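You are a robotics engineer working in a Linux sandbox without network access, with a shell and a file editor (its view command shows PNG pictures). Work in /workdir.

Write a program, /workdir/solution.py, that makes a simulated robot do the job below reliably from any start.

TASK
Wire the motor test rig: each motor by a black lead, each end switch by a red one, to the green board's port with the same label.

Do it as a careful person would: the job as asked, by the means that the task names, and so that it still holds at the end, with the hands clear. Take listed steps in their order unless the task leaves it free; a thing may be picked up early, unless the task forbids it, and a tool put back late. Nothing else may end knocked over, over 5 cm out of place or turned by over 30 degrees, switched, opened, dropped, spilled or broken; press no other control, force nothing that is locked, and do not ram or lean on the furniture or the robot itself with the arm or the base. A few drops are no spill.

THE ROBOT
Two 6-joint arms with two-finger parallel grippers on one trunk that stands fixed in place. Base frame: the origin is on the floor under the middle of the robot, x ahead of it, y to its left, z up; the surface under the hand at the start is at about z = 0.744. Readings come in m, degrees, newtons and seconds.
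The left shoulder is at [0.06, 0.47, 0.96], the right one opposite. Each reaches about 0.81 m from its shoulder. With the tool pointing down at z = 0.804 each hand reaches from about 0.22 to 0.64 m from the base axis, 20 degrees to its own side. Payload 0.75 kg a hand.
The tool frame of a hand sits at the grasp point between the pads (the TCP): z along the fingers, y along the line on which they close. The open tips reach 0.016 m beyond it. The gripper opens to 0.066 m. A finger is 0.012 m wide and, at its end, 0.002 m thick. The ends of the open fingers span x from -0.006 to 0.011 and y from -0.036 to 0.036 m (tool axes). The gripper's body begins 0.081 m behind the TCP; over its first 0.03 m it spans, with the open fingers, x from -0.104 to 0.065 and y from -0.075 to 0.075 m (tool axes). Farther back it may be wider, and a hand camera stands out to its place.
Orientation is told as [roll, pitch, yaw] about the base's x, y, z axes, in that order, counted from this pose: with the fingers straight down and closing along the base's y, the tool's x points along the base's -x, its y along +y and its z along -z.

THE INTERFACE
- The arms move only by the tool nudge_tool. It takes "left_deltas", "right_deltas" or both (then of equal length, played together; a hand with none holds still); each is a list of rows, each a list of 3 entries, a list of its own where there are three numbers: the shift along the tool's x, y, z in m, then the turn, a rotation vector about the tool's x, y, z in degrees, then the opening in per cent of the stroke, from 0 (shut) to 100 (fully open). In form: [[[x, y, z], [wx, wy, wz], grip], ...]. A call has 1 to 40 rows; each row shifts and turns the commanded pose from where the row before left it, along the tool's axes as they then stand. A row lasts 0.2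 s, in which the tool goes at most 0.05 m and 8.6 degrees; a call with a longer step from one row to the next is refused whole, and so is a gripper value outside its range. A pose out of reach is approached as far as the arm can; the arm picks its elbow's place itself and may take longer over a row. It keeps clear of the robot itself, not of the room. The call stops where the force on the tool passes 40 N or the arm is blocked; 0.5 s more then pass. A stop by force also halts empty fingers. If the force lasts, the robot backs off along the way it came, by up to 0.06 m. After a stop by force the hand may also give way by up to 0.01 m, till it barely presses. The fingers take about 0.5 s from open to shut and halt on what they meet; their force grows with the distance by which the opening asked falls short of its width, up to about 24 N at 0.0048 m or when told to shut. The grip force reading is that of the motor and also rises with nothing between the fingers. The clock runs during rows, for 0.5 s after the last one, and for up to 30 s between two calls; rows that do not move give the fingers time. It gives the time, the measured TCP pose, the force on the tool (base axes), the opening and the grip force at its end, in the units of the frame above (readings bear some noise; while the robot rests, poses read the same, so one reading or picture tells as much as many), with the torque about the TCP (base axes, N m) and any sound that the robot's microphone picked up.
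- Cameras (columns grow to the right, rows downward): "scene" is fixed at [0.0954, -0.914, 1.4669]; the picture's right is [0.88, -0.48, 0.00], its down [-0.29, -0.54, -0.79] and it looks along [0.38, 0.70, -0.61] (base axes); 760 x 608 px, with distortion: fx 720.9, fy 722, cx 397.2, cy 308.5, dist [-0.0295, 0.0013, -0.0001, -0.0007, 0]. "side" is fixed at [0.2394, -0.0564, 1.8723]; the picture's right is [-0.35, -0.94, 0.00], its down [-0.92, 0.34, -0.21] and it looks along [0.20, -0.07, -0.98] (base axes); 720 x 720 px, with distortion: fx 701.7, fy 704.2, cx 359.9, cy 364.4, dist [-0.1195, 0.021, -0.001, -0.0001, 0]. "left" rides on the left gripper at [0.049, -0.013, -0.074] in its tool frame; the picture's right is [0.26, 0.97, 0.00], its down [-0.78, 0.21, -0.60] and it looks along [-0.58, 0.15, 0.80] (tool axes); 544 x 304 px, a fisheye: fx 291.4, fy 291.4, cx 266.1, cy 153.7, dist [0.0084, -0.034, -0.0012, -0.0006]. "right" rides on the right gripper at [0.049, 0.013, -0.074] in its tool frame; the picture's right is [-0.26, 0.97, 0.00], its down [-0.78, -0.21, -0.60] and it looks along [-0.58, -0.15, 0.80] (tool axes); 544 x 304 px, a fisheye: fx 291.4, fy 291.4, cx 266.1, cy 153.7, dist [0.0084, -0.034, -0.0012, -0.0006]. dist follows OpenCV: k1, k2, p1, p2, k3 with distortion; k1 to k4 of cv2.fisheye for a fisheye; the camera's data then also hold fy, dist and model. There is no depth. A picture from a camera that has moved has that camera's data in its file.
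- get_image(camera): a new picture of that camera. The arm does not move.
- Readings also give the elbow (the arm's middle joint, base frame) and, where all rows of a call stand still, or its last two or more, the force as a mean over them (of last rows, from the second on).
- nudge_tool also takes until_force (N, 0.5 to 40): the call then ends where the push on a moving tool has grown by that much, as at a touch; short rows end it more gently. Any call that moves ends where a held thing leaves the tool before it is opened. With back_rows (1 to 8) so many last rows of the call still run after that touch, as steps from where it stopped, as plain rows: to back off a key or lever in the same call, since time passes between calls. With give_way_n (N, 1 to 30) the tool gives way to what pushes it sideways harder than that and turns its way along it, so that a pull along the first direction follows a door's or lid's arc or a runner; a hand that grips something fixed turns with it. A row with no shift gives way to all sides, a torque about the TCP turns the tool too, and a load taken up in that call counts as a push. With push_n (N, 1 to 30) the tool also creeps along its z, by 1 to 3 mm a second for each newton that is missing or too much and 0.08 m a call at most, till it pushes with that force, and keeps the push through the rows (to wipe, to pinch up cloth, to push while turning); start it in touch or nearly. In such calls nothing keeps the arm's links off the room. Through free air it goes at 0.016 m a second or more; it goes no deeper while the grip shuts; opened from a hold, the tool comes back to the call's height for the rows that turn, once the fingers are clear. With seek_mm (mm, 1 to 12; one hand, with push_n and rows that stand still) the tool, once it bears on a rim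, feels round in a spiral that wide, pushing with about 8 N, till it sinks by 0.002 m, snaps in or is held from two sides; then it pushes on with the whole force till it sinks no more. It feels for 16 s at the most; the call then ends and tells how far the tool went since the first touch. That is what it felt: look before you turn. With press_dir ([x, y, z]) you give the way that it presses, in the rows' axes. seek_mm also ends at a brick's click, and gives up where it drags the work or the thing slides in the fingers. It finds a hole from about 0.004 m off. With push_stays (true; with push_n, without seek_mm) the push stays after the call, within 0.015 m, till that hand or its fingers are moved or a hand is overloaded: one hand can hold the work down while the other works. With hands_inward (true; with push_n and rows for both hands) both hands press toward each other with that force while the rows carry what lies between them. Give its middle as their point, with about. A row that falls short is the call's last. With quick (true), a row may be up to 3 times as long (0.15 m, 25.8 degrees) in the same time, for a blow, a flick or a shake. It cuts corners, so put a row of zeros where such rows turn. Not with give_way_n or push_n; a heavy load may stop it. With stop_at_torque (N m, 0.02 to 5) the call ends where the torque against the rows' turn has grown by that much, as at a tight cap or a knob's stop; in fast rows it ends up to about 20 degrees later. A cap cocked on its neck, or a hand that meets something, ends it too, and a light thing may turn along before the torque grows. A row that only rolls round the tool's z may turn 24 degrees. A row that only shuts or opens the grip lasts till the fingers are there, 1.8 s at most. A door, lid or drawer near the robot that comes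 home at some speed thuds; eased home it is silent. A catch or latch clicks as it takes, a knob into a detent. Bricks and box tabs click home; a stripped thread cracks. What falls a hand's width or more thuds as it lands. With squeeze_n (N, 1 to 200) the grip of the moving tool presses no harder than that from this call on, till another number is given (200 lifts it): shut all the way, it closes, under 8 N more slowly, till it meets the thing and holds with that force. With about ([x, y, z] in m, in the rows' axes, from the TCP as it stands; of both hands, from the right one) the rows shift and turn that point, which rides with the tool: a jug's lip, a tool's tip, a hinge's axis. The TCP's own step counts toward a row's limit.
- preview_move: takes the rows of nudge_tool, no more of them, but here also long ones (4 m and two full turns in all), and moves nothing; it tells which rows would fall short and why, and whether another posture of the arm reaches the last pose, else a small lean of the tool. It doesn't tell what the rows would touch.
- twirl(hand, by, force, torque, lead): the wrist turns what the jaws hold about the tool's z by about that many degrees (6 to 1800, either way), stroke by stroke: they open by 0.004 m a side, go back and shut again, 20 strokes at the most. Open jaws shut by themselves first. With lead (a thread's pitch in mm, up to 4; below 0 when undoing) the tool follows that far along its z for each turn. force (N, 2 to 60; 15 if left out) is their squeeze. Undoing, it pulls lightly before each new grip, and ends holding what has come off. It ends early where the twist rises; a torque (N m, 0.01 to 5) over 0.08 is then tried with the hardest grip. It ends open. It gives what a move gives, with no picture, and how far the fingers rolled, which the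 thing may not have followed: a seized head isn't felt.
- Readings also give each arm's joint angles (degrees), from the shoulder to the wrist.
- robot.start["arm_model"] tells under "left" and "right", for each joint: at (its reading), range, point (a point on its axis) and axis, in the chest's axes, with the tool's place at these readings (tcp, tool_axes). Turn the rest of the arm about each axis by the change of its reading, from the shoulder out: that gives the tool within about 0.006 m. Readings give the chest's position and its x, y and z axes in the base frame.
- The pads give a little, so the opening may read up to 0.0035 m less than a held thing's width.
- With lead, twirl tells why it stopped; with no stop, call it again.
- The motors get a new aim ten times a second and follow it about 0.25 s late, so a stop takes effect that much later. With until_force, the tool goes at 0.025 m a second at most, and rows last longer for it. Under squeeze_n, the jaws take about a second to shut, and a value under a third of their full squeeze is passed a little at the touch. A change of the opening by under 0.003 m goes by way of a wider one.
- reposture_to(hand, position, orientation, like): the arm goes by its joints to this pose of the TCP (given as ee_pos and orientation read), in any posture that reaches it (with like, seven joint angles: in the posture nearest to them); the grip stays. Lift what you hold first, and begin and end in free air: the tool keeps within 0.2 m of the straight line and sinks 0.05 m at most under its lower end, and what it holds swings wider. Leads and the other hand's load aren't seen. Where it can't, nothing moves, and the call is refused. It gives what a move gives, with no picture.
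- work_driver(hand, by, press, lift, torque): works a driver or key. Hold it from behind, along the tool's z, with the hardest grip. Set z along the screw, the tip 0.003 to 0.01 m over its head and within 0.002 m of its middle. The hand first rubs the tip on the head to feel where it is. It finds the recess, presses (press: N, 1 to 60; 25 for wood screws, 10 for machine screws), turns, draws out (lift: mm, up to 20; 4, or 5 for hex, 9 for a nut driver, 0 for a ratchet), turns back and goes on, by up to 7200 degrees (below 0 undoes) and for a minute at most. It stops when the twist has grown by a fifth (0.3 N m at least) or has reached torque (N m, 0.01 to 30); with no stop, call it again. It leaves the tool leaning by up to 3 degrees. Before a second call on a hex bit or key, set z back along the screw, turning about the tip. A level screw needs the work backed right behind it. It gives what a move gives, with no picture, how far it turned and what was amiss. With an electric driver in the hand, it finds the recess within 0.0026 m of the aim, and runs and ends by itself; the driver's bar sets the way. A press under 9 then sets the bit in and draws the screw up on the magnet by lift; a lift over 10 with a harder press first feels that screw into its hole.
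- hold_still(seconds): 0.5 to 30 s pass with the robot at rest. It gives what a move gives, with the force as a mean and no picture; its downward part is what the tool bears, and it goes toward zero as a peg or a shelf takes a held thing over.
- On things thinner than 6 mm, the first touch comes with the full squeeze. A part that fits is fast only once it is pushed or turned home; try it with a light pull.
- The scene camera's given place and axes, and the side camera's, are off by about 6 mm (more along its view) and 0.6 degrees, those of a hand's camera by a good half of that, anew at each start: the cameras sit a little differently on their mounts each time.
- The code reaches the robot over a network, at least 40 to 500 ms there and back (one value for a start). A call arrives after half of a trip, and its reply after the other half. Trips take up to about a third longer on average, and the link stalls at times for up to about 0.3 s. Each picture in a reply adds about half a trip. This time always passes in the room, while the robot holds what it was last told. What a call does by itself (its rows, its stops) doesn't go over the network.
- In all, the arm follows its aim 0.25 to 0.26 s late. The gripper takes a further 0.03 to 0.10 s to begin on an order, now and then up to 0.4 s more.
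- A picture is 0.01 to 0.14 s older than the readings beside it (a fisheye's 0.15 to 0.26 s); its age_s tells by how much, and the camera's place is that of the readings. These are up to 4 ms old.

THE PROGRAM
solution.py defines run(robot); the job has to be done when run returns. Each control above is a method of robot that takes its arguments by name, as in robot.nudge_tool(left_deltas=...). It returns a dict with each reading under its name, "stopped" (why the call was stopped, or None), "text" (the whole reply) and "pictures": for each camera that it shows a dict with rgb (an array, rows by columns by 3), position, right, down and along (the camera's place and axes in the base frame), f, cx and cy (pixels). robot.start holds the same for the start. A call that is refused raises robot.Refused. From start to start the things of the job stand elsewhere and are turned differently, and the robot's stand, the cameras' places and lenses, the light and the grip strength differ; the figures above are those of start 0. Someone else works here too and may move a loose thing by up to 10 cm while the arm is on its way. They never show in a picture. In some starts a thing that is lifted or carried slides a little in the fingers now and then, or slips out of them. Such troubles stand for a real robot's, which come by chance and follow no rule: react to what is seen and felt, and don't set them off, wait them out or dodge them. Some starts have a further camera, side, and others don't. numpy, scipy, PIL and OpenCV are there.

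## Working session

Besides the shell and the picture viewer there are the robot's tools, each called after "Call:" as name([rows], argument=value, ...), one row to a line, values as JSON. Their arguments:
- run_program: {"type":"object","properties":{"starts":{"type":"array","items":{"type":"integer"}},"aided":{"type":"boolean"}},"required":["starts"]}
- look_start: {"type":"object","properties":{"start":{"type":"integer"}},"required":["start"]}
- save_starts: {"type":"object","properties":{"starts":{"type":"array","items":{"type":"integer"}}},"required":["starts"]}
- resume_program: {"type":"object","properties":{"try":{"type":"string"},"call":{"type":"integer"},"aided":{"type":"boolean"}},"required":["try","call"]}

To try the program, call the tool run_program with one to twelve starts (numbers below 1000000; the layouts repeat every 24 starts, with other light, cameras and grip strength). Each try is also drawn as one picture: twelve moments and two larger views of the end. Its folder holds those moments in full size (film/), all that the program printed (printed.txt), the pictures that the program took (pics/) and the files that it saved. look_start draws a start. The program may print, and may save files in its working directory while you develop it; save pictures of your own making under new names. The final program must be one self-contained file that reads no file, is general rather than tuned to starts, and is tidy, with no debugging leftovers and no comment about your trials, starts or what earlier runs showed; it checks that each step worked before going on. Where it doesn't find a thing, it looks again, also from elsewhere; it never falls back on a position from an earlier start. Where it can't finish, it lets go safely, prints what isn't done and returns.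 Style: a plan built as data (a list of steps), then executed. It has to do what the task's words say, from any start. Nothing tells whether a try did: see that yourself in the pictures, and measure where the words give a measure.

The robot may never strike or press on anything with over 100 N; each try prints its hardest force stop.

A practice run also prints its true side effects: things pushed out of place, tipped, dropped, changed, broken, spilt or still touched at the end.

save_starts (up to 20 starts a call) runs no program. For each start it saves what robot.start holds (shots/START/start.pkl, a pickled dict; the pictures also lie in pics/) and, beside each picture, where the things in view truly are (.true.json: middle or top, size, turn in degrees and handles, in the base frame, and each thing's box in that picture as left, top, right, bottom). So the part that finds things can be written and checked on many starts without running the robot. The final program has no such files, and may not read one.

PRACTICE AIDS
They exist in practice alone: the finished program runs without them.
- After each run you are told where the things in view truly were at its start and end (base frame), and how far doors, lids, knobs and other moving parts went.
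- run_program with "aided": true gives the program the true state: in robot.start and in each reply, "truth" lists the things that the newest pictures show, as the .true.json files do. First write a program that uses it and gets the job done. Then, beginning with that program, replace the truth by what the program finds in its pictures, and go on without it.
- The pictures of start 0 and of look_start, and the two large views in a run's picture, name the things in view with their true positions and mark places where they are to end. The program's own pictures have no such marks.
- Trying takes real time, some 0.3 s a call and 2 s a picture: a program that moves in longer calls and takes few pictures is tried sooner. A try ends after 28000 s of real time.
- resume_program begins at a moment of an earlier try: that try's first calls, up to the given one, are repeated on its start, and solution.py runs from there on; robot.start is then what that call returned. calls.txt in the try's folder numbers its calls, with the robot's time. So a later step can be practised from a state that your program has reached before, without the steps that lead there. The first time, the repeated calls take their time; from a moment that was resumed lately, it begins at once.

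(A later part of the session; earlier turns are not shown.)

Call:
run_program(starts=[31,48,50,51,57,58,61,63,65,67,69,71], aided=false)

```text
start 31: the program ran to its end; ended at 1747 s after 983 calls; force stops 0; side effects: none; picture: runs/032_start31/film.png
truly, at the start (base frame, m): motor lead middle [0.49, 0.191, 0.743]; motor plug middle [0.499, 0.369, 0.745], turned -3.0 degrees; motor plug middle [0.48, 0.013, 0.745], turned -3.0 degrees; motor lead middle [0.494, -0.306, 0.743]; motor plug middle [0.515, -0.128, 0.745], turned -7.0 degrees; motor plug middle [0.472, -0.483, 0.745], turned -7.0 degrees; motor lead middle [0.567, 0.015, 0.743]; motor plug middle [0.546, 0.193, 0.745], turned 7.0 degrees; motor plug middle [0.59, -0.162, 0.745], turned 6.0 degrees; motor lead middle [0.562, -0.179, 0.744]; motor plug middle [0.594, -0.004, 0.746], turned -13.0 degrees; motor plug middle [0.537, -0.356, 0.745], turned -8.0 degrees; switch lead middle [0.452, 0.174, 0.743]; switch plug middle [0.455, 0.338, 0.745], turned -1.0 degrees; switch plug middle [0.449, 0.011, 0.745], turned -1.0 degrees; switch lead middle [0.42, -0.172, 0.743]
truly, at the end (base frame, m): motor lead middle [0.335, 0.016, 0.845]; motor plug middle [0.306, 0.135, 0.809], turned 90.0 degrees; motor plug middle [0.295, -0.1, 0.774], turned -90.0 degrees; motor lead middle [0.318, -0.25, 0.862]; motor plug middle [0.295, -0.14, 0.774], turned 90.0 degrees; motor plug middle [0.306, -0.365, 0.809], turned -89.0 degrees; motor lead middle [0.318, 0.09, 0.862]; motor plug middle [0.306, 0.205, 0.809], turned 89.0 degrees; motor plug middle [0.294, -0.02, 0.774], turned -91.0 degrees; motor lead middle [0.321, -0.176, 0.858]; motor plug middle [0.295, -0.06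, 0.774], turned 91.0 degrees; motor plug middle [0.306, -0.295, 0.809], turned -90.0 degrees; switch lead middle [0.362, -0.018, 0.825]; switch plug middle [0.3, 0.062, 0.773], turned 90.0 degrees; switch plug middle [0.366, -0.13, 0.774], turned -90.0 degrees; switch lead middle [0.371, -0.14, 0.815]
filled 12 t=1746 real=3339 cpu=133

start 48: the program ran to its end; ended at 1759 s after 962 calls; force stops 0; side effects: none; picture: runs/032_start48/film.png
truly, at the start (base frame, m): motor lead middle [0.453, 0.029, 0.744]; motor plug middle [0.409, 0.202, 0.746], turned 13.0 degrees; motor plug middle [0.492, -0.145, 0.745], turned 10.0 degrees; motor lead middle [0.462, -0.369, 0.743]; motor plug middle [0.451, -0.191, 0.745], turned 3.0 degrees; motor plug middle [0.473, -0.547, 0.745], turned 3.0 degrees; motor lead middle [0.59, -0.06, 0.743]; motor plug middle [0.584, 0.118, 0.745], turned 2.0 degrees; motor plug middle [0.597, -0.239, 0.745], turned 2.0 degrees; motor lead middle [0.541, -0.415, 0.744]; motor plug middle [0.535, -0.236, 0.746], turned 2.0 degrees; motor plug middle [0.542, -0.593, 0.745], turned 1.0 degrees; switch lead middle [0.441, 0.094, 0.743]; switch plug middle [0.45, 0.256, 0.745], turned -1.0 degrees; switch plug middle [0.441, -0.068, 0.745], turned 3.0 degrees; switch lead middle [0.548, -0.298, 0.743]
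truly, at the end (base frame, m): motor lead middle [0.335, -0.085, 0.848]; motor plug middle [0.306, 0.035, 0.809], turned 89.0 degrees; motor plug middle [0.296, -0.2, 0.774], turned -89.0 degrees; motor lead middle [0.319, -0.276, 0.859]; motor plug middle [0.295, -0.16, 0.774], turned 91.0 degrees; motor plug middle [0.306, -0.395, 0.809], turned -90.0 degrees; motor lead middle [0.32, -0.009, 0.862]; motor plug middle [0.307, 0.105, 0.809], turned 89.0 degrees; motor plug middle [0.295, -0.12, 0.774], turned -90.0 degrees; motor lead middle [0.32, -0.351, 0.861]; motor plug middle [0.295, -0.24, 0.774], turned 91.0 degrees; motor plug middle [0.306, -0.465, 0.809], turned -90.0 degrees; switch lead middle [0.359, -0.121, 0.829]; switch plug middle [0.299, -0.038, 0.774], turned 91.0 degrees; switch plug middle [0.366, -0.23, 0.774], turned -90.0 degrees; switch lead middle [0.359, -0.24, 0.829]
filled 12 t=1758 real=3107 cpu=131

start 50: the program ran to its end; ended at 1529 s after 919 calls; force stops 1, the hardest at 51 N; side effects: none; picture: runs/032_start50/film.png
truly, at the start (base frame, m): motor lead middle [0.427, 0.117, 0.743]; motor plug middle [0.376, 0.288, 0.745], turned 17.0 degrees; motor plug middle [0.478, -0.054, 0.746], turned 17.0 degrees; motor lead middle [0.446, -0.337, 0.744]; motor plug middle [0.44, -0.158, 0.745], turned 2.0 degrees; motor plug middle [0.451, -0.515, 0.745], turned 2.0 degrees; motor lead middle [0.562, 0.117, 0.743]; motor plug middle [0.553, 0.295, 0.745], turned 3.0 degrees; motor plug middle [0.57, -0.062, 0.745], turned 3.0 degrees; motor lead middle [0.511, -0.401, 0.743]; motor plug middle [0.568, -0.232, 0.745], turned -19.0 degrees; motor plug middle [0.455, -0.57, 0.745], turned -19.0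 degrees; switch lead middle [0.463, 0.049, 0.743]; switch plug middle [0.473, 0.212, 0.745], turned -3.0 degrees; switch plug middle [0.453, -0.114, 0.745], turned -3.0 degrees; switch lead middle [0.428, -0.403, 0.743]
truly, at the end (base frame, m): motor lead middle [0.316, 0.041, 0.863]; motor plug middle [0.306, 0.155, 0.809], turned 90.0 degrees; motor plug middle [0.295, -0.07, 0.774], turned -90.0 degrees; motor lead middle [0.32, -0.226, 0.858]; motor plug middle [0.295, -0.11, 0.774], turned 90.0 degrees; motor plug middle [0.306, -0.345, 0.809], turned -90.0 degrees; motor lead middle [0.338, -0.034, 0.842]; motor plug middle [0.306, 0.085, 0.809], turned 89.0 degrees; motor plug middle [0.296, -0.15, 0.775], turned -90.0 degrees; motor lead middle [0.319, -0.301, 0.861]; motor plug middle [0.295, -0.19, 0.774], turned 90.0 degrees; motor plug middle [0.306, -0.415, 0.809], turned -91.0 degrees; switch lead middle [0.361, -0.07, 0.827]; switch plug middle [0.3, 0.012, 0.773], turned 90.0 degrees; switch plug middle [0.366, -0.18, 0.774], turned -89.0 degrees; switch lead middle [0.358, -0.19, 0.831]
filled 12 t=1528 real=2864 cpu=129

start 51: the program ran to its end; ended at 1454 s after 880 calls; force stops 0; side effects: none; picture: runs/032_start51/film.png
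truly, at the start (base frame, m): motor lead middle [0.547, 0.121, 0.743]; motor plug middle [0.614, 0.285, 0.745], turned -20.0 degrees; motor plug middle [0.503, -0.048, 0.745], turned -3.0 degrees; motor lead middle [0.46, -0.194, 0.743]; motor plug middle [0.415, -0.021, 0.745], turned 13.0 degrees; motor plug middle [0.508, -0.366, 0.745], turned 15.0 degrees; motor lead middle [0.542, 0.144, 0.744]; motor plug middle [0.536, 0.322, 0.745], turned -8.0 degrees; motor plug middle [0.582, -0.029, 0.745], turned 16.0 degrees; motor lead middle [0.559, -0.234, 0.743]; motor plug middle [0.538, -0.057, 0.745], turned 7.0 degrees; motor plug middle [0.579, -0.411, 0.745], turned 7.0 degrees; switch lead middle [0.439, 0.176, 0.743]; switch plug middle [0.42, 0.338, 0.745], turned 7.0 degrees; switch plug middle [0.458, 0.014, 0.745], turned 7.0 degrees; switch lead middle [0.442, -0.319, 0.743]
truly, at the end (base frame, m): motor lead middle [0.32, 0.09, 0.861]; motor plug middle [0.306, 0.205, 0.809], turned 90.0 degrees; motor plug middle [0.295, -0.02, 0.774], turned -91.0 degrees; motor lead middle [0.321, -0.175, 0.859]; motor plug middle [0.295, -0.06, 0.774], turned 90.0 degrees; motor plug middle [0.306, -0.295, 0.809], turned -90.0 degrees; motor lead middle [0.339, 0.015, 0.84]; motor plug middle [0.306, 0.135, 0.809], turned 90.0 degrees; motor plug middle [0.295, -0.1, 0.775], turned -91.0 degrees; motor lead middle [0.321, -0.25, 0.861]; motor plug middle [0.295, -0.14, 0.774], turned 90.0 degrees; motor plug middle [0.306, -0.365, 0.808], turned -90.0 degrees; switch lead middle [0.362, -0.018, 0.824]; switch plug middle [0.3, 0.062, 0.772], turned 89.0 degrees; switch plug middle [0.366, -0.13, 0.774], turned -90.0 degrees; switch lead middle [0.361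, -0.141, 0.827]
filled 12 t=1454 real=2756 cpu=128

start 57: the program ran to its end; ended at 1497 s after 907 calls; force stops 0; side effects: none; picture: runs/032_start57/film.png
truly, at the start (base frame, m): motor lead middle [0.5, 0.084, 0.743]; motor plug middle [0.513, 0.262, 0.745], turned -4.0 degrees; motor plug middle [0.487, -0.094, 0.745], turned -4.0 degrees; motor lead middle [0.479, -0.333, 0.743]; motor plug middle [0.483, -0.154, 0.745], turned -1.0 degrees; motor plug middle [0.476, -0.511, 0.745], turned -1.0 degrees; motor lead middle [0.575, 0.037, 0.743]; motor plug middle [0.605, 0.213, 0.745], turned -10.0 degrees; motor plug middle [0.545, -0.139, 0.745], turned -10.0 degrees; motor lead middle [0.564, -0.398, 0.743]; motor plug middle [0.547, -0.22, 0.745], turned 6.0 degrees; motor plug middle [0.582, -0.576, 0.745], turned 6.0 degrees; switch lead middle [0.413, 0.106, 0.743]; switch plug middle [0.375, 0.265, 0.745], turned 13.0 degrees; switch plug middle [0.451, -0.053, 0.745], turned 13.0 degrees; switch lead middle [0.427, -0.371, 0.743]
truly, at the end (base frame, m): motor lead middle [0.338, -0.087, 0.843]; motor plug middle [0.306, 0.034, 0.809], turned 89.0 degrees; motor plug middle [0.296, -0.2, 0.775], turned -90.0 degrees; motor lead middle [0.319, -0.276, 0.859]; motor plug middle [0.295, -0.16, 0.774], turned 91.0 degrees; motor plug middle [0.306, -0.395, 0.808], turned -90.0 degrees; motor lead middle [0.321, -0.01, 0.861]; motor plug middle [0.306, 0.105, 0.809], turned 90.0 degrees; motor plug middle [0.295, -0.12, 0.774], turned -90.0 degrees; motor lead middle [0.322, -0.35, 0.861]; motor plug middle [0.295, -0.24, 0.774], turned 92.0 degrees; motor plug middle [0.307, -0.465, 0.809], turned -90.0 degrees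; switch lead middle [0.364, -0.12, 0.826]; switch plug middle [0.3, -0.038, 0.772], turned 90.0 degrees; switch plug middle [0.366, -0.23, 0.774], turned -90.0 degrees; switch lead middle [0.362, -0.238, 0.828]
filled 12 t=1497 real=2866 cpu=133

start 58: the program ran to its end; ended at 2421 s after 1391 calls; force stops 1, the hardest at 50 N; side effects: none; picture: runs/032_start58/film.png
truly, at the start (base frame, m): motor lead middle [0.436, 0.155, 0.744]; motor plug middle [0.403, 0.331, 0.745], turned 11.0 degrees; motor plug middle [0.47, -0.02, 0.746], turned 11.0 degrees; motor lead middle [0.458, -0.415, 0.743]; motor plug middle [0.497, -0.241, 0.745], turned -13.0 degrees; motor plug middle [0.419, -0.589, 0.745], turned -14.0 degrees; motor lead middle [0.585, 0.074, 0.743]; motor plug middle [0.553, 0.249, 0.745], turned 10.0 degrees; motor plug middle [0.617, -0.102, 0.745], turned 10.0 degrees; motor lead middle [0.513, -0.414, 0.743]; motor plug middle [0.545, -0.238, 0.745], turned -10.0 degrees; motor plug middle [0.482, -0.59, 0.745], turned -10.0 degrees; switch lead middle [0.437, 0.08, 0.743]; switch plug middle [0.461, 0.241, 0.745], turned -8.0 degrees; switch plug middle [0.413, -0.082, 0.745], turned -8.0 degrees; switch lead middle [0.444, -0.35, 0.743]
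truly, at the end (base frame, m): motor lead middle [0.317, 0.034, 0.86]; motor plug middle [0.306, 0.155, 0.809], turned 89.0 degrees; motor plug middle [0.295, -0.071, 0.775], turned -89.0 degrees; motor lead middle [0.32, -0.301, 0.862]; motor plug middle [0.295, -0.19, 0.775], turned 92.0 degrees; motor plug middle [0.306, -0.415, 0.809], turned -90.0 degrees; motor lead middle [0.337, -0.033, 0.845]; motor plug middle [0.306, 0.085, 0.809], turned 90.0 degrees; motor plug middle [0.295, -0.15, 0.774], turned -89.0 degrees; motor lead middle [0.321, -0.227, 0.858]; motor plug middle [0.296, -0.11, 0.774], turned 90.0 degrees; motor plug middle [0.306, -0.345, 0.809], turned -90.0 degrees; switch lead middle [0.366, -0.067, 0.821]; switch plug middle [0.3, 0.012, 0.772], turned 91.0 degrees; switch plug middle [0.367, -0.18, 0.775], turned -89.0 degrees; switch lead middle [0.358, -0.19, 0.83]
res
  File "core_inline", line 1486, in travel
  File "core_inline", line 1491, in move
  File "dev_inline", line 78, in g
  File "core_inline", line 729, in go
  File "core_inline", line 725, in drive
  File "core_inline", line 667, in send
  File "dev_inline", line 28, in f
RuntimeError: watchdog

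filled 12 t=2421 real=4304 cpu=234

start 61: the program ran to its end; ended at 1815 s after 997 calls; force stops 0; side effects: none; picture: runs/032_start61/film.png
truly, at the start (base frame, m): motor lead middle [0.431, 0.111, 0.743]; motor plug middle [0.44, 0.29, 0.745], turned -3.0 degrees; motor plug middle [0.423, -0.067, 0.745], turned -3.0 degrees; motor lead middle [0.453, -0.376, 0.744]; motor plug middle [0.574, -0.262, 0.745], turned -68.0 degrees; motor plug middle [0.387, -0.538, 0.745], turned -12.0 degrees; motor lead middle [0.546, 0.096, 0.743]; motor plug middle [0.506, 0.27, 0.745], turned 13.0 degrees; motor plug middle [0.586, -0.078, 0.745], turned 13.0 degrees; motor lead middle [0.455, -0.477, 0.743]; motor plug middle [0.492, -0.306, 0.749], turned -19.0 degrees; motor plug middle [0.454, -0.655, 0.745], turned 5.0 degrees; switch lead middle [0.475, 0.025, 0.743]; switch plug middle [0.488, 0.188, 0.745], turned -5.0 degrees; switch plug middle [0.462, -0.138, 0.745], turned -5.0 degrees; switch lead middle [0.474, -0.293, 0.743]
truly, at the end (base frame, m): motor lead middle [0.314, 0.041, 0.865]; motor plug middle [0.306, 0.155, 0.81], turned 89.0 degrees; motor plug middle [0.295, -0.07, 0.774], turned -90.0 degrees; motor lead middle [0.328, -0.224, 0.854]; motor plug middle [0.307, -0.345, 0.809], turned 90.0 degrees; motor plug middle [0.295, -0.11, 0.774], turned -90.0 degrees; motor lead middle [0.341, -0.034, 0.838]; motor plug middle [0.306, 0.085, 0.809], turned 89.0 degrees; motor plug middle [0.296, -0.15, 0.775], turned -90.0 degrees; motor lead middle [0.327, -0.301, 0.858]; motor plug middle [0.307, -0.415, 0.809], turned 90.0 degrees; motor plug middle [0.295, -0.19, 0.774], turned -90.0 degrees; switch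 lead middle [0.368, -0.069, 0.818]; switch plug middle [0.3, 0.012, 0.773], turned 90.0 degrees; switch plug middle [0.366, -0.18, 0.774], turned -90.0 degrees; switch lead middle [0.361, -0.19, 0.829]
filled 12 t=1814 real=3303 cpu=166

start 63: the program ran to its end; ended at 1645 s after 843 calls; force stops 0; side effects: none; picture: runs/032_start63/film.png
truly, at the start (base frame, m): motor lead middle [0.507, 0.262, 0.743]; motor plug middle [0.505, 0.441, 0.745], turned 1.0 degrees; motor plug middle [0.51, 0.084, 0.745], turned 1.0 degrees; motor lead middle [0.509, -0.139, 0.743]; motor plug middle [0.498, 0.039, 0.745], turned 4.0 degrees; motor plug middle [0.52, -0.317, 0.745], turned 4.0 degrees; motor lead middle [0.554, 0.303, 0.743]; motor plug middle [0.545, 0.481, 0.745], turned 3.0 degrees; motor plug middle [0.563, 0.124, 0.745], turned 3.0 degrees; motor lead middle [0.535, -0.263, 0.743]; motor plug middle [0.549, -0.085, 0.745], turned -4.0 degrees; motor plug middle [0.521, -0.441, 0.745], turned -4.0 degrees; switch lead middle [0.443, 0.223, 0.743]; switch plug middle [0.43, 0.386, 0.745], turned 5.0 degrees; switch plug middle [0.457, 0.06, 0.745], turned 5.0 degrees; switch lead middle [0.432, -0.183, 0.743]
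truly, at the end (base frame, m): motor lead middle [0.338, 0.116, 0.844]; motor plug middle [0.306, 0.235, 0.809], turned 89.0 degrees; motor plug middle [0.296, 0.0, 0.775], turned -90.0 degrees; motor lead middle [0.322, -0.076, 0.858]; motor plug middle [0.295, 0.04, 0.774], turned 91.0 degrees; motor plug middle [0.306, -0.195, 0.809], turned -89.0 degrees; motor lead middle [0.323, 0.191, 0.86]; motor plug middle [0.306, 0.305, 0.809], turned 90.0 degrees; motor plug middle [0.295, 0.08, 0.774], turned -91.0 degrees; motor lead middle [0.324, -0.151, 0.861]; motor plug middle [0.296, -0.04, 0.775], turned 89.0 degrees; motor plug middle [0.306, -0.265, 0.809], turned -90.0 degrees; switch lead middle [0.361, 0.08, 0.828]; switch plug middle [0.3, 0.162, 0.772], turned 90.0 degrees; switch plug middle [0.366, -0.03, 0.774], turned -90.0 degrees; switch lead middle [0.359, -0.04, 0.83]
filled 12 t=1644 real=2865 cpu=115

start 65: the program ran to its end; ended at 1806 s after 964 calls; force stops 0; side effects: none; picture: runs/032_start65/film.png
truly, at the start (base frame, m): motor lead middle [0.612, -0.127, 0.743]; motor plug middle [0.611, 0.052, 0.745], turned 1.0 degrees; motor plug middle [0.614, -0.305, 0.745], turned 1.0 degrees; motor lead middle [0.547, -0.378, 0.744]; motor plug middle [0.505, -0.205, 0.745], turned 13.0 degrees; motor plug middle [0.583, -0.552, 0.745], turned 10.0 degrees; motor lead middle [0.494, 0.019, 0.744]; motor plug middle [0.555, 0.187, 0.745], turned -20.0 degrees; motor plug middle [0.431, -0.148, 0.745], turned -20.0 degrees; motor lead middle [0.508, -0.522, 0.747]; motor plug middle [0.397, -0.388, 0.754], turned 54.0 degrees; motor plug middle [0.561, -0.686, 0.745], turned 5.0 degrees; switch lead middle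 [0.464, -0.057, 0.743]; switch plug middle [0.484, 0.105, 0.745], turned -7.0 degrees; switch plug middle [0.443, -0.219, 0.745], turned -7.0 degrees; switch lead middle [0.538, -0.335, 0.743]
truly, at the end (base frame, m): motor lead middle [0.318, -0.392, 0.861]; motor plug middle [0.295, -0.29, 0.774], turned 90.0 degrees; motor plug middle [0.306, -0.515, 0.809], turned -90.0 degrees; motor lead middle [0.319, -0.329, 0.859]; motor plug middle [0.295, -0.21, 0.775], turned 91.0 degrees; motor plug middle [0.306, -0.445, 0.809], turned -89.0 degrees; motor lead middle [0.307, -0.057, 0.865]; motor plug middle [0.306, 0.055, 0.808], turned 89.0 degrees; motor plug middle [0.295, -0.17, 0.774], turned -90.0 degrees; motor lead middle [0.329, -0.141, 0.852]; motor plug middle [0.306, -0.015, 0.809], turned 90.0 degrees; motor plug middle [0.295, -0.25, 0.774], turned -90.0 degrees; switch lead middle [0.364, -0.169, 0.825]; switch plug middle [0.3, -0.088, 0.773], turned 90.0 degrees; switch plug middle [0.366, -0.28, 0.774], turned -90.0 degrees; switch lead middle [0.358, -0.29, 0.83]
filled 12 t=1806 real=3265 cpu=150

start 67: the program ran to its end; ended at 1556 s after 900 calls; force stops 0; side effects: none; picture: runs/032_start67/film.png
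truly, at the start (base frame, m): motor lead middle [0.414, 0.104, 0.743]; motor plug middle [0.393, 0.282, 0.745], turned 7.0 degrees; motor plug middle [0.436, -0.073, 0.745], turned 7.0 degrees; motor lead middle [0.449, -0.375, 0.744]; motor plug middle [0.515, -0.209, 0.746], turned -22.0 degrees; motor plug middle [0.383, -0.541, 0.745], turned -22.0 degrees; motor lead middle [0.56, 0.111, 0.743]; motor plug middle [0.596, 0.285, 0.745], turned -12.0 degrees; motor plug middle [0.523, -0.064, 0.745], turned -12.0 degrees; motor lead middle [0.564, -0.313, 0.743]; motor plug middle [0.516, -0.14, 0.745], turned 15.0 degrees; motor plug middle [0.611, -0.485, 0.745], turned 15.0 degrees; switch lead middle [0.468, 0.124, 0.743]; switch plug middle [0.461, 0.287, 0.745], turned 2.0 degrees; switch plug middle [0.475, -0.04, 0.745], turned 2.0 degrees; switch lead middle [0.478, -0.311, 0.743]
truly, at the end (base frame, m): motor lead middle [0.334, -0.035, 0.847]; motor plug middle [0.306, 0.085, 0.809], turned 89.0 degrees; motor plug middle [0.295, -0.15, 0.774], turned -90.0 degrees; motor lead middle [0.322, -0.301, 0.861]; motor plug middle [0.295, -0.19, 0.774], turned 91.0 degrees; motor plug middle [0.307, -0.415, 0.809], turned -89.0 degrees; motor lead middle [0.324, 0.04, 0.86]; motor plug middle [0.307, 0.155, 0.809], turned 90.0 degrees; motor plug middle [0.295, -0.07, 0.774], turned -90.0 degrees; motor lead middle [0.32, -0.226, 0.858]; motor plug middle [0.295, -0.11, 0.774], turned 90.0 degrees; motor plug middle [0.306, -0.345, 0.809], turned -90.0 degrees; switch lead middle [0.362, -0.07, 0.828]; switch plug middle [0.3, 0.012, 0.773], turned 89.0 degrees; switch plug middle [0.366, -0.18, 0.774], turned -90.0 degrees; switch lead middle [0.357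, -0.189, 0.831]
filled 12 t=1556 real=3001 cpu=127

start 69: the program ran to its end; ended at 1836 s after 866 calls; force stops 0; side effects: none; picture: runs/032_start69/film.png
truly, at the start (base frame, m): motor lead middle [0.481, 0.008, 0.743]; motor plug middle [0.459, 0.185, 0.745], turned 8.0 degrees; motor plug middle [0.5, -0.168, 0.745], turned 9.0 degrees; motor lead middle [0.568, -0.336, 0.743]; motor plug middle [0.606, -0.162, 0.745], turned -13.0 degrees; motor plug middle [0.529, -0.511, 0.745], turned -13.0 degrees; motor lead middle [0.552, -0.065, 0.743]; motor plug middle [0.6, 0.107, 0.745], turned -16.0 degrees; motor plug middle [0.503, -0.237, 0.745], turned -19.0 degrees; motor lead middle [0.613, -0.428, 0.743]; motor plug middle [0.619, -0.25, 0.745], turned -2.0 degrees; motor plug middle [0.606, -0.607, 0.745], turned -2.0 degrees; switch lead middle [0.413, 0.013, 0.743]; switch plug middle [0.408, 0.176, 0.745], turned 2.0 degrees; switch plug middle [0.417, -0.151, 0.745], turned 2.0 degrees; switch lead middle [0.462, -0.382, 0.743]
truly, at the end (base frame, m): motor lead middle [0.338, -0.133, 0.844]; motor plug middle [0.306, -0.015, 0.809], turned 91.0 degrees; motor plug middle [0.296, -0.25, 0.774], turned -90.0 degrees; motor lead middle [0.323, -0.326, 0.858]; motor plug middle [0.295, -0.21, 0.774], turned 89.0 degrees; motor plug middle [0.307, -0.445, 0.809], turned -90.0 degrees; motor lead middle [0.322, -0.06, 0.863]; motor plug middle [0.306, 0.055, 0.81], turned 90.0 degrees; motor plug middle [0.296, -0.17, 0.774], turned -90.0 degrees; motor lead middle [0.326, -0.401, 0.86]; motor plug middle [0.296, -0.29, 0.774], turned 90.0 degrees; motor plug middle [0.307, -0.515, 0.809], turned -90.0 degrees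; switch lead middle [0.362, -0.171, 0.829]; switch plug middle [0.301, -0.088, 0.774], turned 91.0 degrees; switch plug middle [0.366, -0.28, 0.774], turned -90.0 degrees; switch lead middle [0.357, -0.289, 0.831]
filled 12 t=1834 real=3076 cpu=134

start 71: the program ran to its end; ended at 1628 s after 868 calls; force stops 0; side effects: none; picture: runs/032_start71/film.png
truly, at the start (base frame, m): motor lead middle [0.479, 0.266, 0.743]; motor plug middle [0.471, 0.445, 0.745], turned 3.0 degrees; motor plug middle [0.488, 0.088, 0.745], turned 3.0 degrees; motor lead middle [0.487, -0.242, 0.743]; motor plug middle [0.516, -0.066, 0.745], turned -9.0 degrees; motor plug middle [0.458, -0.418, 0.745], turned -9.0 degrees; motor lead middle [0.544, 0.258, 0.743]; motor plug middle [0.516, 0.434, 0.745], turned 9.0 degrees; motor plug middle [0.572, 0.081, 0.745], turned 9.0 degrees; motor lead middle [0.596, -0.141, 0.743]; motor plug middle [0.618, 0.036, 0.745], turned -7.0 degrees; motor plug middle [0.574, -0.319, 0.745], turned -7.0 degrees; switch lead middle [0.449, 0.194, 0.743]; switch plug middle [0.455, 0.357, 0.745], turned -2.0 degrees; switch plug middle [0.443, 0.03, 0.745], turned -2.0 degrees; switch lead middle [0.431, -0.241, 0.743]
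truly, at the end (base frame, m): motor lead middle [0.32, 0.191, 0.861]; motor plug middle [0.306, 0.305, 0.808], turned 90.0 degrees; motor plug middle [0.295, 0.08, 0.774], turned -92.0 degrees; motor lead middle [0.321, -0.151, 0.862]; motor plug middle [0.295, -0.04, 0.774], turned 92.0 degrees; motor plug middle [0.307, -0.265, 0.809], turned -90.0 degrees; motor lead middle [0.337, 0.118, 0.844]; motor plug middle [0.306, 0.235, 0.809], turned 89.0 degrees; motor plug middle [0.295, 0.0, 0.774], turned -91.0 degrees; motor lead middle [0.326, -0.077, 0.855]; motor plug middle [0.295, 0.04, 0.774], turned 91.0 degrees; motor plug middle [0.306, -0.195, 0.809], turned -90.0 degrees; switch lead middle [0.362, 0.079, 0.827]; switch plug middle [0.3, 0.162, 0.772], turned 88.0 degrees; switch plug middle [0.366, -0.03, 0.774], turned -92.0 degrees; switch lead middle [0.363, -0.04, 0.829]
filled 12 t=1627 real=3004 cpu=115
```

```bash
cd /workdir; grep -h "hues" runs/03[12]_*/log.txt | cut -c1-170; grep -h "! #" runs/032_*/log.txt | grep -v "sank\|snap" | cut -c1-200 | head -40; grep -c TROUBLE runs/032_*/log.txt | tr '\n' ' '; grep -h "Another go" runs/032_*/log.txt | sort | uniq -c
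```

```text
   hues 2 [   5.5  131.  -144.5   47.4    5.9    0.     5.6 -142.6  127.7   46.   128.8    6.3] None
   hues 6 [   5.8  129.4 -144.1   46.7    6.1  128.     5.8 -141.9  128.2   46.1  126.6    6.5] [(10, 5), (11, 4), (6, 0), (7, 2), (8, 1), (9, 3)]
   hues 2 [   1.9  138.1 -140.3   45.9    1.7    0.     1.3 -139.3  136.4   45.   139.3    1.6] None
   hues 6 [   2.   137.9 -140.4   45.9    1.7  139.3    1.9 -139.2  136.7   45.1  139.2    1.4] [(10, 5), (11, 4), (6, 0), (7, 2), (8, 1), (9, 3)]
   hues 2 [   3.5  132.1 -140.5   43.8    4.8  138.4    2.3 -139.1  127.4   41.7  130.6    3.4] [(10, 5), (11, 4), (6, 0), (7, 2), (8, 1), (9, 3)]
   hues 2 [   3.6  134.4 -142.4   46.7    4.   136.3    4.2 -140.3  132.4   45.   132.6    3.9] [(10, 5), (11, 4), (6, 0), (7, 2), (8, 1), (9, 3)]
   hues 2 [   5.3  128.  -142.5   45.7    5.3  122.7    5.4 -141.3  129.9   44.2  125.     6.1] [(10, 5), (11, 4), (6, 0), (7, 2), (8, 1), (9, 3)]
   hues 2 [   5.6  126.3 -141.3   43.8    5.1  126.9    5.  -140.5  124.5   42.6  122.     6.1] [(10, 5), (11, 4), (6, 0), (7, 2), (8, 1), (9, 3)]
   hues 2 [   2.1  139.4 -141.9   48.5    2.2    0.     1.7 -140.3  137.9   47.6  141.3    2. ] None
   hues 6 [   2.1  139.6 -142.3   48.9    1.9  141.5    1.9 -140.4  138.2   47.7  141.4    1.8] [(10, 5), (11, 4), (6, 0), (7, 2), (8, 1), (9, 3)]
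   hues 2 [   3.9  134.  -142.6   47.7    5.6  137.7    3.6 -141.1  131.4   45.2  134.7    4.1] [(10, 5), (11, 4), (6, 0), (7, 2), (8, 1), (9, 3)]
   hues 2 [   5.6  125.9 -142.3   43.9    6.1  126.4    5.3 -140.7  121.8   41.8  121.1    6.5] [(10, 5), (11, 4), (6, 0), (7, 2), (8, 1), (9, 3)]
   hues 2 [   4.5  131.1 -142.4   45.7    4.8  131.1    4.5 -141.1  128.3   44.   129.3    4.7] [(10, 5), (11, 4), (6, 0), (7, 2), (8, 1), (9, 3)]
   hues 2 [   3.7  135.5 -142.3   47.4    4.3  137.     3.3 -141.1  134.4   47.1  135.6    3.9] [(10, 5), (11, 4), (6, 0), (7, 2), (8, 1), (9, 3)]
   hues 2 [   3.9  134.8 -143.    50.2    5.   138.8    3.  -140.4  130.5   48.4  133.9    4. ] [(10, 5), (11, 4), (6, 0), (7, 2), (8, 1), (9, 3)]
   hues 2 [   3.7  134.4 -142.6   46.9    4.   136.3    4.1 -140.5  132.5   45.3  132.6    3.9] [(10, 5), (11, 4), (6, 0), (7, 2), (8, 1), (9, 3)]
   hues 2 [   4.8  128.8 -141.8   44.6    5.1    0.     4.7 -139.1  124.7   42.7  124.9    5.4] None
   hues 6 [   5.3  127.3 -141.7   45.4    5.4  125.9    5.1 -139.1  125.8   43.1  123.1    5.6] [(10, 5), (11, 4), (6, 0), (7, 2), (8, 1), (9, 3)]
   hues 2 [   4.4  131.9 -142.7   46.4    4.4  130.1    4.7 -140.8  131.2   45.8  129.7    4.8] [(10, 5), (11, 4), (6, 0), (7, 2), (8, 1), (9, 3)]
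   hues 2 [   4.2  132.  -142.3   45.9    5.   133.4    4.2 -141.   130.8   44.5  130.9    4.4] [(10, 5), (11, 4), (6, 0), (7, 2), (8, 1), (9, 3)]
   hues 2 [   5.   134.  -144.5   54.9    5.5    0.     4.2 -141.4  131.8   54.   133.5    6.2] None
   hues 6 [   5.2  132.9 -144.1   53.7    6.1  133.1    4.6 -141.4  132.2   52.7  132.     6.1] [(10, 5), (11, 4), (6, 0), (7, 2), (8, 1), (9, 3)]
   hues 2 [   5.   126.6 -141.5   43.2    5.7  129.1    5.1 -140.4  122.1   39.9  122.7    5.5] [(10, 5), (11, 4), (6, 0), (7, 2), (8, 1), (9, 3)]
   hues 2 [   3.8  134.7 -143.    48.4    1.7  127.7    5.3 -141.3  140.    50.3  134.5    4.4] [(10, 5), (11, 4), (6, 0), (7, 2), (8, 1), (9, 3)]
   hues 2 [   2.   140.1 -142.4   49.1    2.1  143.4    2.2 -140.8  139.1   46.5  141.1    1.7] [(10, 5), (11, 4), (6, 0), (7, 2), (8, 1), (9, 3)]
   hues 2 [   5.3  126.5 -141.7   43.8    5.6    0.     5.1 -139.2  121.    42.2  121.8    6.1] None
   hues 6 [   5.5  125.9 -141.6   43.5    5.7  124.8    5.4 -139.5  123.    42.3  122.     6. ] [(10, 5), (11, 4), (6, 0), (7, 2), (8, 1), (9, 3)]
   hues 2 [   3.2  131.2 -138.9   42.     1.7  125.8    3.9 -137.3  134.3   42.6  127.9    3.2] [(10, 5), (11, 4), (6, 0), (7, 2), (8, 1), (9, 3)]
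   hues 2 [   4.1  131.  -141.4   44.5    4.3  131.     3.9 -139.9  127.9   42.8  129.5    4.3] [(10, 5), (11, 4), (6, 0), (7, 2), (8, 1), (9, 3)]
   hues 2 [   6.3  126.  -143.9   48.8    6.3  123.3    6.1 -142.2  125.1   43.9  122.3    7.6] [(10, 5), (11, 4), (6, 0), (7, 2), (8, 1), (9, 3)]
  ! #834 nudge_tool heard=None stopped=row 5 (right hand): the force on the tool passed its limit at 51 N (th [0.0022, 0.0, -0.0124]
  ! #320 nudge_tool heard=None stopped=row 8 (left hand): the held thing left the tool; the commanded pose is
  ! #434 nudge_tool heard=None stopped=row 4 (right hand): the held thing left the tool; the commanded pose i
  ! #941 nudge_tool heard=pop stopped=None
  ! #944 nudge_tool heard=None stopped=row 7 (left hand): the force on the tool passed its limit at 50 N (the
runs/032_start31/log.txt:3 runs/032_start48/log.txt:0 runs/032_start50/log.txt:2 runs/032_start51/log.txt:0 runs/032_start57/log.txt:2 runs/032_start58/log.txt:9 runs/032_start61/log.txt:3 runs/032_start63/log.txt:0 runs/032_start65/log.txt:0 runs/032_start67/log.txt:0 runs/032_start69/log.txt:0 runs/032_start71/log.txt:2       1 Another go is needed: stopped in row 8 (left hand): the held thing left the tool; the commanded pose is now the measured one
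      1 Another go is needed: the fingers don't hold the plug by its sides
      2 Another go is needed: the fingers hold no plug
      1 Another go is needed: the held plug isn't made out
      3 Another go is needed: the plug sits badly in the fingers
      1 Another go is needed: the port is out of the arm's reach
```

```bash
cd /workdir && TR=1 python3 stats.py 032_start58 | cut -c1-420; TR=1 python3 stats.py 032_start50 | cut -c1-300
```

```text
== runs/032_start58/log.txt
#22 P5: s039 v8 n12/12 ov1.00 TOP pick B79,457h102Gm90t0c0.0 L90 LAY149,109,179,478
#56 P5: s073 v8 n12/12 pick r88,52h-98Gs88t0c3.5 R88 89/17/76 94/18/67 UP38 37/16/66 snap[1,0,-5]
#119 P4: s136 v8 n11/10 pick r130,-60h87Gs63t0c0.0 R63 64/19/82 60/18/69 UP38 33/18/70 snap[0,-1,-6]
#176 P11: s193 v8 n10/8 pick r98,-178h-112Gs63t0c0.0 R63 73/15/85 68/15/72 UP38 33/14/69 snap[0,0,-4]
#232 P10: s249 v8 n9/8 pick r125,198h91Gs55t0c0.6 R59 57/16/80 56/16/74 UP38 37/15/68 snap[0,0,-6]
#291 P7: s308 v8 n8/8 pick B230,375h102Gs81t0c1.3 L68 67/15/72 STOP#320:row 8 (left hand): the held thing left t ! stopped in row 8 (left hand): the held thing left the tool; the commanded pose is now the measured one
#322 P7: s340 v8 n8/8 pick B212,372h116Gs81t0c1.3 L81 81/16/74 82/16/66 UP38 39/14/69 snap[0,0,-5]
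#384 P2: s401 v8 n7/6 pick B238,88h-41Gs68t20c5.9 R55 61/21/73 62/20/62 UP38 26/19/68 STOP#434:row 4 (right hand): the held thing left  ! the fingers don't hold the plug by its sides
#438 P2: s481 v20 n7/6 pick B-95,-35h-140Gs74t0c1.7 R54 54/22/78 SWING ! the plug sits badly in the fingers
#494 P2: s511 v8 n7/6 pick B124,-36h-81Gs81t0c1.3 R74 73/13/83 72/14/73 UP38 40/11/70 snap[0,0,-4]
#555 P8: s572 v8 n6/6 pick B158,-455h-100Gs63t0c0.0 R63 63/15/79 66/15/69 UP38 37/14/67 snap[0,0,-4]
#609 P1: s626 v8 n5/4 pick B229,-71h40Gs63t0c0.0 R63 64/15/76 66/15/72 UP38 40/14/66 snap[-1,-1,-6]
#681 P6: s698 v8 n4/4 pick B178,481h89Gs63t0c0.0 L63 63/20/79 64/19/72 UP38 21/15/67 snap
#755 P0: s772 v8 n3/2 pick Be146,62,z8h-36Gm90t0c0.0 R-90 SWING
#783 P0: s800 v8 n3/2 pick Be178,97,z9h-22Gs74t0c1.7 R81 85/15/66 SWING ! the port is out of the arm's reach
#816 P0: s833 v8 n3/2 pick Be240,168,z10h-7Gm57t0c0.8 L57 SWING
#847 P0: s865 v8 n3/2 pick Be248,198,z8h5Gm57t0c0.8 L57 SWING
#879 P0: s897 v8 n3/2 pick Be254,245,z9h14Gm70t0c0.5 L57 SWING
#913 P0: s931 v8 n3/2 DRAW POP#941 L38 STOP#944:row 7 (left hand): the force on the tool LAY148,109,178,478 CHECK[1,2,4,5,7,8,10,11]
#975 P6: s1007 v15 n3/2 pick B261,294h49Gm70t-20c1.5 L70 LAY135,480,135,110
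#1023 P6: s1040 v8 n4/4 pick B146,444h131Gs63t0c0.0 L63 64/15/74 64/15/72 UP38 33/14/69 snap[0,-1,-5]
#1087 P0: s1104 v8 n3/2 pick Be138,71,z8h7Gm90t0c0.0 R-90 SWING
#1119 P0: s1136 v8 n3/2 pick Be199,107,z8h10Gs74t0c0.8 R74 72/14/67 73/15/73 UP18 60/13/77 UP18 21/8/61 24/8/68 UP18e 5/7/67 snap[-2,-4,-5]
#1235 P9: s1252 v8 n2/2 pick B94,-455h-103Gs63t0c0.0 R63 73/15/84 68/15/73 UP32 26/14/68 snap[0,0,-4]
#1293 P3: s1310 v8 n1/0 pick B185,-100h65Gs63t0c0.0 R63 63/19/83 64/19/73 UP38 30/17/70 snap[0,0,-4]
== runs/032_start50/log.txt
#22 P5: s039 v8 n12/12 ov1.00 ov1.00 TOP pick B53,415h107Gm90t0c0.0 L90 LAY172,172,223,538
#59 P5: s076 v8 n12/12 ov1.00 TOP pick B115,-32h92Gm90t0c0.0 R90 LAY201,-420,201,-50
#92 P5: s109 v8 n12/12 pick r128,19h-95Gs81t0c1.3 R81 83/17/74 84/17/59 UP38 26/13/56 snap[0,0,-4]
#153 P4: s170 v8 n11/10 pick r151,-120h73Gs63t0c0.0 R63 62/17/75 61/17/65 UP38 26/16/59 snap[0,1,-5]
#217 P11: s234 v8 n10/8 pick r92,-182h-111Gs63t0c1.8 R64 63/16/76 60/16/62 UP34 26/15/62 snap[0,0,-4]
#270 P10: s287 v8 n9/8 pick r134,192h93Gs63t0c0.0 R63 65/17/79 66/17/67 UP34 29/16/60 snap[0,1,-5]
#343 P7: s360 v8 n8/8 pick B228,420h94Gs68t0c1.3 L68 68/15/78 66/14/64 UP38 42/13/64 snap[0,0,-5]
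#416 P2: s433 v8 n7/6 pick B224,68h-51Gs74t0c2.5 R63 70/18/78 72/18/71 UP32 24/17/67 snap[0,0,-5]
#479 P8: s496 v8 n6/6 ov-1.00 pick B197,-396h-90Gs63t0c0.0 R63 63/15/77 60/15/61 UP38 32/14/59 snap[0,0,-3]
#539 P1: s556 v8 n5/4 pick B192,-36h63Gs63t0c0.0 R63 68/18/81 69/18/75 UP32 19/16/63 snap[0,1,-5]
#604 P6: s621 v8 n4/4 pick B226,541h79Gs63t0c0.0 L63 62/16/77 66/16/67 UP38 35/14/60 snap[0,1,-5]
#678 P0: s695 v8 n3/2 pick B173,96h-78Gs59t0c0.3 L55 66/22/84 SWING ! the plug sits badly in the fingers
#708 P0: s725 v8 n3/2 pick B210,117h-64Gs59t0c0.3 L55 58/16/76 60/16/75 UP34 34/15/61 snap[0,1,-5]
#777 P9: s794 v8 n2/2 pick B130,-436h-109Gs63t0c0.0 R63 61/15/75 65/15/65 UP26 20/13/62 snap MISS[2,0,-12]
#838 P3: s855 v8 n1/0 pick B226,-131h38Gs63t0c0.0 R63 64/18/75 65/18/68 UP34 25/16/64 snap[0,0,-6] CHECK[0,1,2,3,4,5,6,7,8,9,10,11]
```

View /workdir/runs/032_start67/film.png

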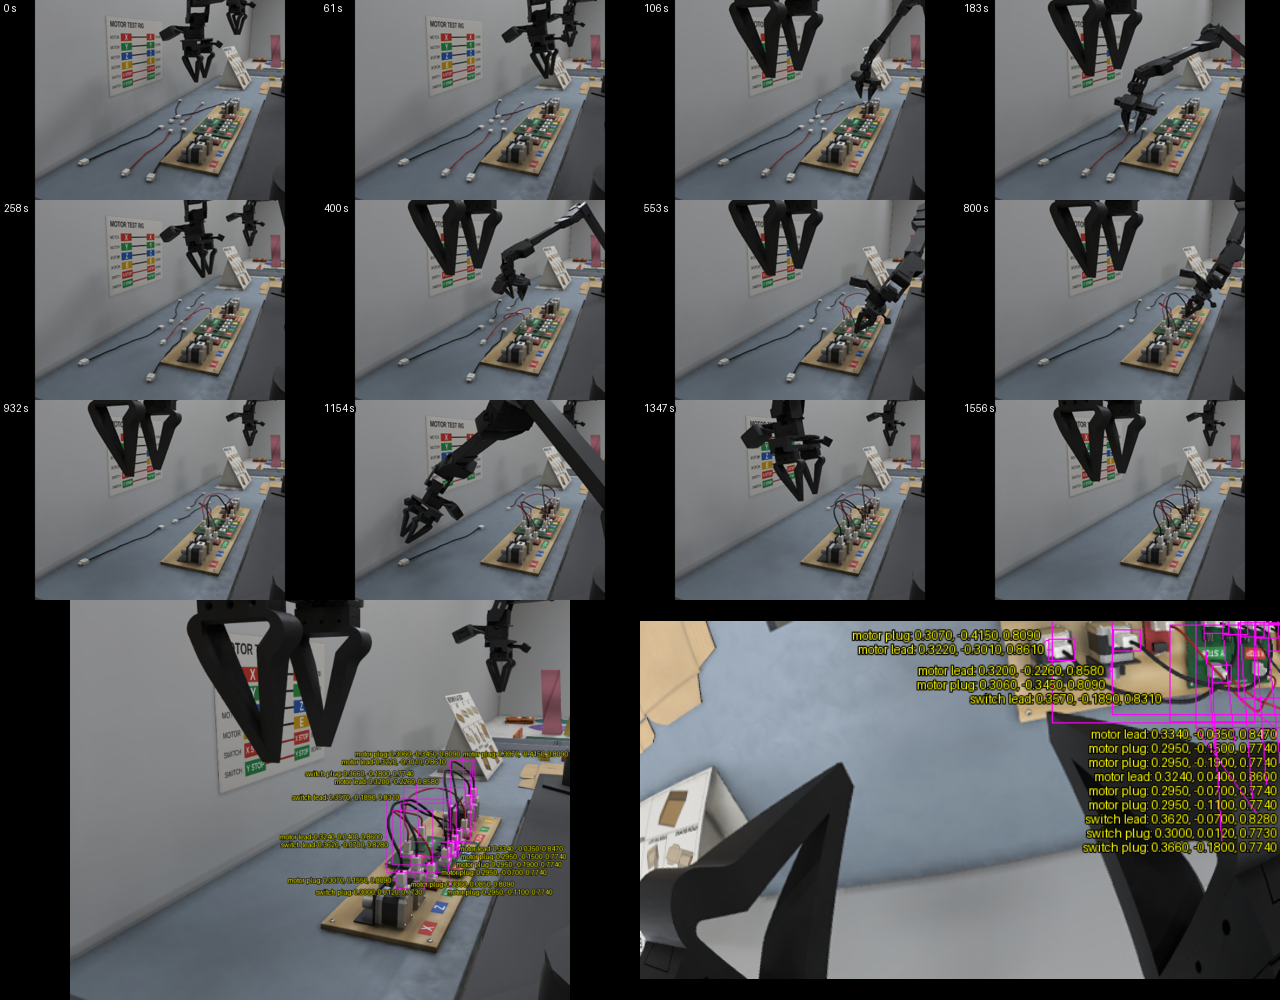

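```bash
cd /workdir && awk '/#824 /,/#838 /' runs/032_start50/log.txt | cut -c1-210; echo; awk '/draw_out/,/#950 /' runs/032_start58/log.txt | cut -c1-210; grep -E "^ *(833|834|943|944)\b" runs/032_start50/calls.txt runs/032_start58/calls.txt | cut -c1-400
```

```text
    #824 nud r 1  [0.2842, -0.4129, 0.8727] [0.2, -26.4, 1.1] F [-0.1, 0.7, 1.7] op 0.0158 q [-22.7, 23.5, 39.8] t 1374.4
> #824 press_home(flat,19.9) 
    #825 nud r 5  [0.302, -0.4165, 0.8495] [0.1, -20.3, 1.2] F [-2.2, -1.3, 0.3] op 0.0158 q [-14.3, 21.3, 27.8] t 1375.9
     err [-0.4 -2.   0.6] goal [ -20.2 -285.3   91.1]
    #826 look r 102 0.61 s3 [-0.1 -0.5 -0.5] pinch [ -20.7 -287.7   92.1]
    #827 nud r 4  [0.3017, -0.4167, 0.8438] [-0.2, -20.0, 1.4] F [0.8, -0.3, 1.8] op 0.0158 q [-15.7, 20.1, 29.3] t 1377.5
    #828 nud r 3  [0.3015, -0.4149, 0.8411] [-0.2, -20.2, 1.7] F [1.0, -0.6, 0.8] op 0.0158 q [-17.0, 19.1, 30.8] t 1378.6
     err [-0.8 -0.6 -1.3] goal [ -20.2 -285.3   84.6]
    #829 nud r 3  [0.3006, -0.414, 0.8475] [0.1, -19.8, 1.6] F [-0.4, 0.3, -1.3] op 0.0158 q [-14.1, 21.4, 27.8] t 1379.8
     err [-1.9  0.6 -1.4] goal [ -20.2 -285.3   91.1]
    #830 look r 104 0.60 s1 [-0.8  0.2 -0.1] pinch [ -21.9 -285.7   90.4]
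    #831 nud r 3  [0.3014, -0.4142, 0.8442] [0.1, -20.0, 1.6] F [0.4, 0.2, 2.0] op 0.0158 q [-15.2, 20.2, 29.0] t 1381.1
    #832 nud r 3  [0.3015, -0.4141, 0.8419] [0.0, -20.3, 1.6] F [0.7, -1.0, 0.8] op 0.0158 q [-16.7, 19.2, 30.7] t 1382.2
     err [-0.8  0.3 -0.5] goal [ -20.2 -285.3   84.6]
  ! #833 nudge_tool heard=snap stopped=None
    #833 nud r 6  [0.3017, -0.4131, 0.8346] [0.0, -20.3, 1.7] F [-4.0, -0.2, 7.3] op 0.0158 q [-19.2, 16.9, 33.4] t 1384.0
     err [-0.5  1.1 -0.2] goal [ -20.2 -285.3   77.1]
  ! #834 nudge_tool heard=None stopped=row 5 (right hand): the force on the tool passed its limit at 51 N (th [0.0022, 0.0, -0.0124]
    #834 nud r 5 {'push_n': 14, 'seek_mm': 3} [0.3, -0.4115, 0.82] [1.0, -28.6, -0.7] F [-14.6, 0.2, 15.7] op 0.0159 q [-97.1, 9.4, 116.5] t 1391.5
< press_home True
    #835 nud r 3 {'squeeze_n': 200} [0.3008, -0.4108, 0.8211] [0.8, -28.6, -0.3] F [0.2, -0.1, 0.3] op 0.0272 q [-94.6, 9.4, 113.7] t 1394.3
    #836 nud r 5  [0.2766, -0.4134, 0.864] [0.9, -28.5, -1.5] F [1.8, 0.3, 0.0] op 0.0272 q [-34.1, 20.6, 55.8] t 1395.9
    #837 rep r 0  [0.2763, -0.4136, 0.8637] [0.7, -28.4, -1.4] F [-0.3, -0.2, 0.1] op 0.0272 q [-34.2, 20.8, 55.8] t 1396.7
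    #838 nud r 10  [0.3071, -0.4141, 0.8817] [-1.8, -10.9, 1.0] F [-0.9, 0.9, 0.2] op 0.0272 q [-7.0, 41.5, 20.3] t 1399.2

> #931 draw_out(6,Be[251.2 294.6   9.1]h24) 
    #932 nud r 8  [0.2767, -0.5209, 1.0516] [0.2, 1.9, -0.7] F [2.0, -0.9, 1.4] op 0.0658 q [-0.2, 90.8, -12.4] t 1649.2
    #933 nud l 20  [0.3004, 0.1586, 0.8824] [-0.2, -10.2, 4.2] F [-0.5, 1.7, 0.1] op 0.0287 q [-11.0, 52.8, 67.2] t 1653.8
    #934 nud l 15  [0.2843, 0.1559, 0.8847] [-3.4, -37.8, 5.7] F [1.3, -1.2, -0.1] op 0.0287 q [-52.2, 47.8, 113.2] t 1657.4
    #935 nud l 1  [0.2839, 0.1565, 0.8668] [-4.0, -37.9, 6.2] F [0.4, -1.0, 1.5] op 0.0287 q [-55.3, 45.4, 117.8] t 1658.1
    #936 nud l 4  [0.2834, 0.16, 0.8458] [-2.7, -37.9, 5.3] F [0.3, -1.0, 1.3] op 0.0287 q [-58.1, 43.8, 121.4] t 1659.5
     err [ 0.   1.4 -0.5] goal [-34.5 285.   92.5]
    #937 look l None pinch [-34.5 286.5  92.8]
    #938 nud l 5  [0.2966, 0.1594, 0.8241] [-2.5, -37.7, 4.8] F [-1.4, 2.9, 1.7] op 0.0287 q [-62.2, 40.7, 124.3] t 1661.2
    #939 nud l 3  [0.2985, 0.1592, 0.8253] [-2.8, -37.6, 5.4] F [-0.7, 0.0, -1.9] op 0.0287 q [-61.7, 40.7, 124.0] t 1662.4
     err [-0.1  0.3 -1.5] goal [-19.1 285.   72.8]
    #940 nud l 4  [0.2986, 0.159, 0.8255] [-2.9, -37.5, 5.6] F [-1.5, 1.4, -0.2] op 0.0159 q [-61.5, 40.7, 123.9] t 1664.0
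  ! #941 nudge_tool heard=pop stopped=None
    #941 nud l 5  [0.2993, 0.1599, 0.8695] [-3.0, -37.4, 5.7] F [-0.2, 0.0, -2.0] op 0.0159 q [-54.2, 44.9, 113.9] t 1665.6
   grasp left swing38 tw0 roll-0 op 0.0159
    #942 nud l 16  [0.2967, 0.1564, 0.8838] [-0.8, -10.4, 4.5] F [-1.7, 2.4, 0.1] op 0.0159 q [-11.1, 52.4, 68.2] t 1669.5
> #942 lay_out(6,None) 
    #943 nud l 12  [0.322, 0.1525, 0.8155] [2.3, 36.2, 5.8] F [-2.5, 7.6, 34.5] op 0.016 q [23.1, 85.2, 36.4] t 1672.5
  ! #944 nudge_tool heard=None stopped=row 7 (left hand): the force on the tool passed its limit at 50 N (the
    #944 nud l 8  [0.3218, 0.1524, 0.8157] [1.5, 36.9, 5.2] F [1.5, 0.1, 3.5] op 0.0159 q [23.8, 85.5, 35.6] t 1674.3
     err [ 3.1 -5.3 58.6] goal [-19.1 285.    7.4]
    #945 nud l 3 {'squeeze_n': 200} [0.322, 0.1507, 0.8162] [1.0, 36.8, 5.2] F [-0.1, -1.7, 1.1] op 0.0357 q [24.1, 85.3, 35.6] t 1675.8
    #946 nud l 6  [0.3183, 0.1553, 0.8581] [2.5, 37.7, 5.7] F [0.0, 0.7, -1.8] op 0.0361 q [23.7, 91.2, 38.1] t 1677.6
   lane [148.4 109.4 177.7 478.2]
> #946 check_ports() 
    #947 rep l 0  [0.3188, 0.1554, 0.8579] [2.5, 37.6, 5.7] F [0.0, -1.4, -0.3] op 0.0361 q [23.6, 91.1, 38.1] t 1678.4
    #948 nud l 10  [0.286, 0.0015, 0.9405] [0.7, 9.7, 4.7] F [-1.8, 5.2, -0.5] op 0.0661 q [8.6, 91.5, 65.4] t 1680.9
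    #949 look l 455 0.70 s0 [ 0.2 -0.1  0.4] pinch [-47.  130.9 188.4]
    #950 nud l 8  [0.2857, 0.1191, 0.9353] [1.5, 10.0, 5.0] F [2.2, -3.7, 0.1] op 0.0661 q [7.9, 78.7, 56.4] t 1683.3
runs/032_start50/calls.txt:833 1384.0 s nudge_tool
runs/032_start50/calls.txt:834 1391.5 s nudge_tool
runs/032_start58/calls.txt:833 1435.5 s get_image
runs/032_start58/calls.txt:834 1448.9 s nudge_tool
runs/032_start58/calls.txt:943 1672.5 s nudge_tool
runs/032_start58/calls.txt:944 1674.3 s nudge_tool
```

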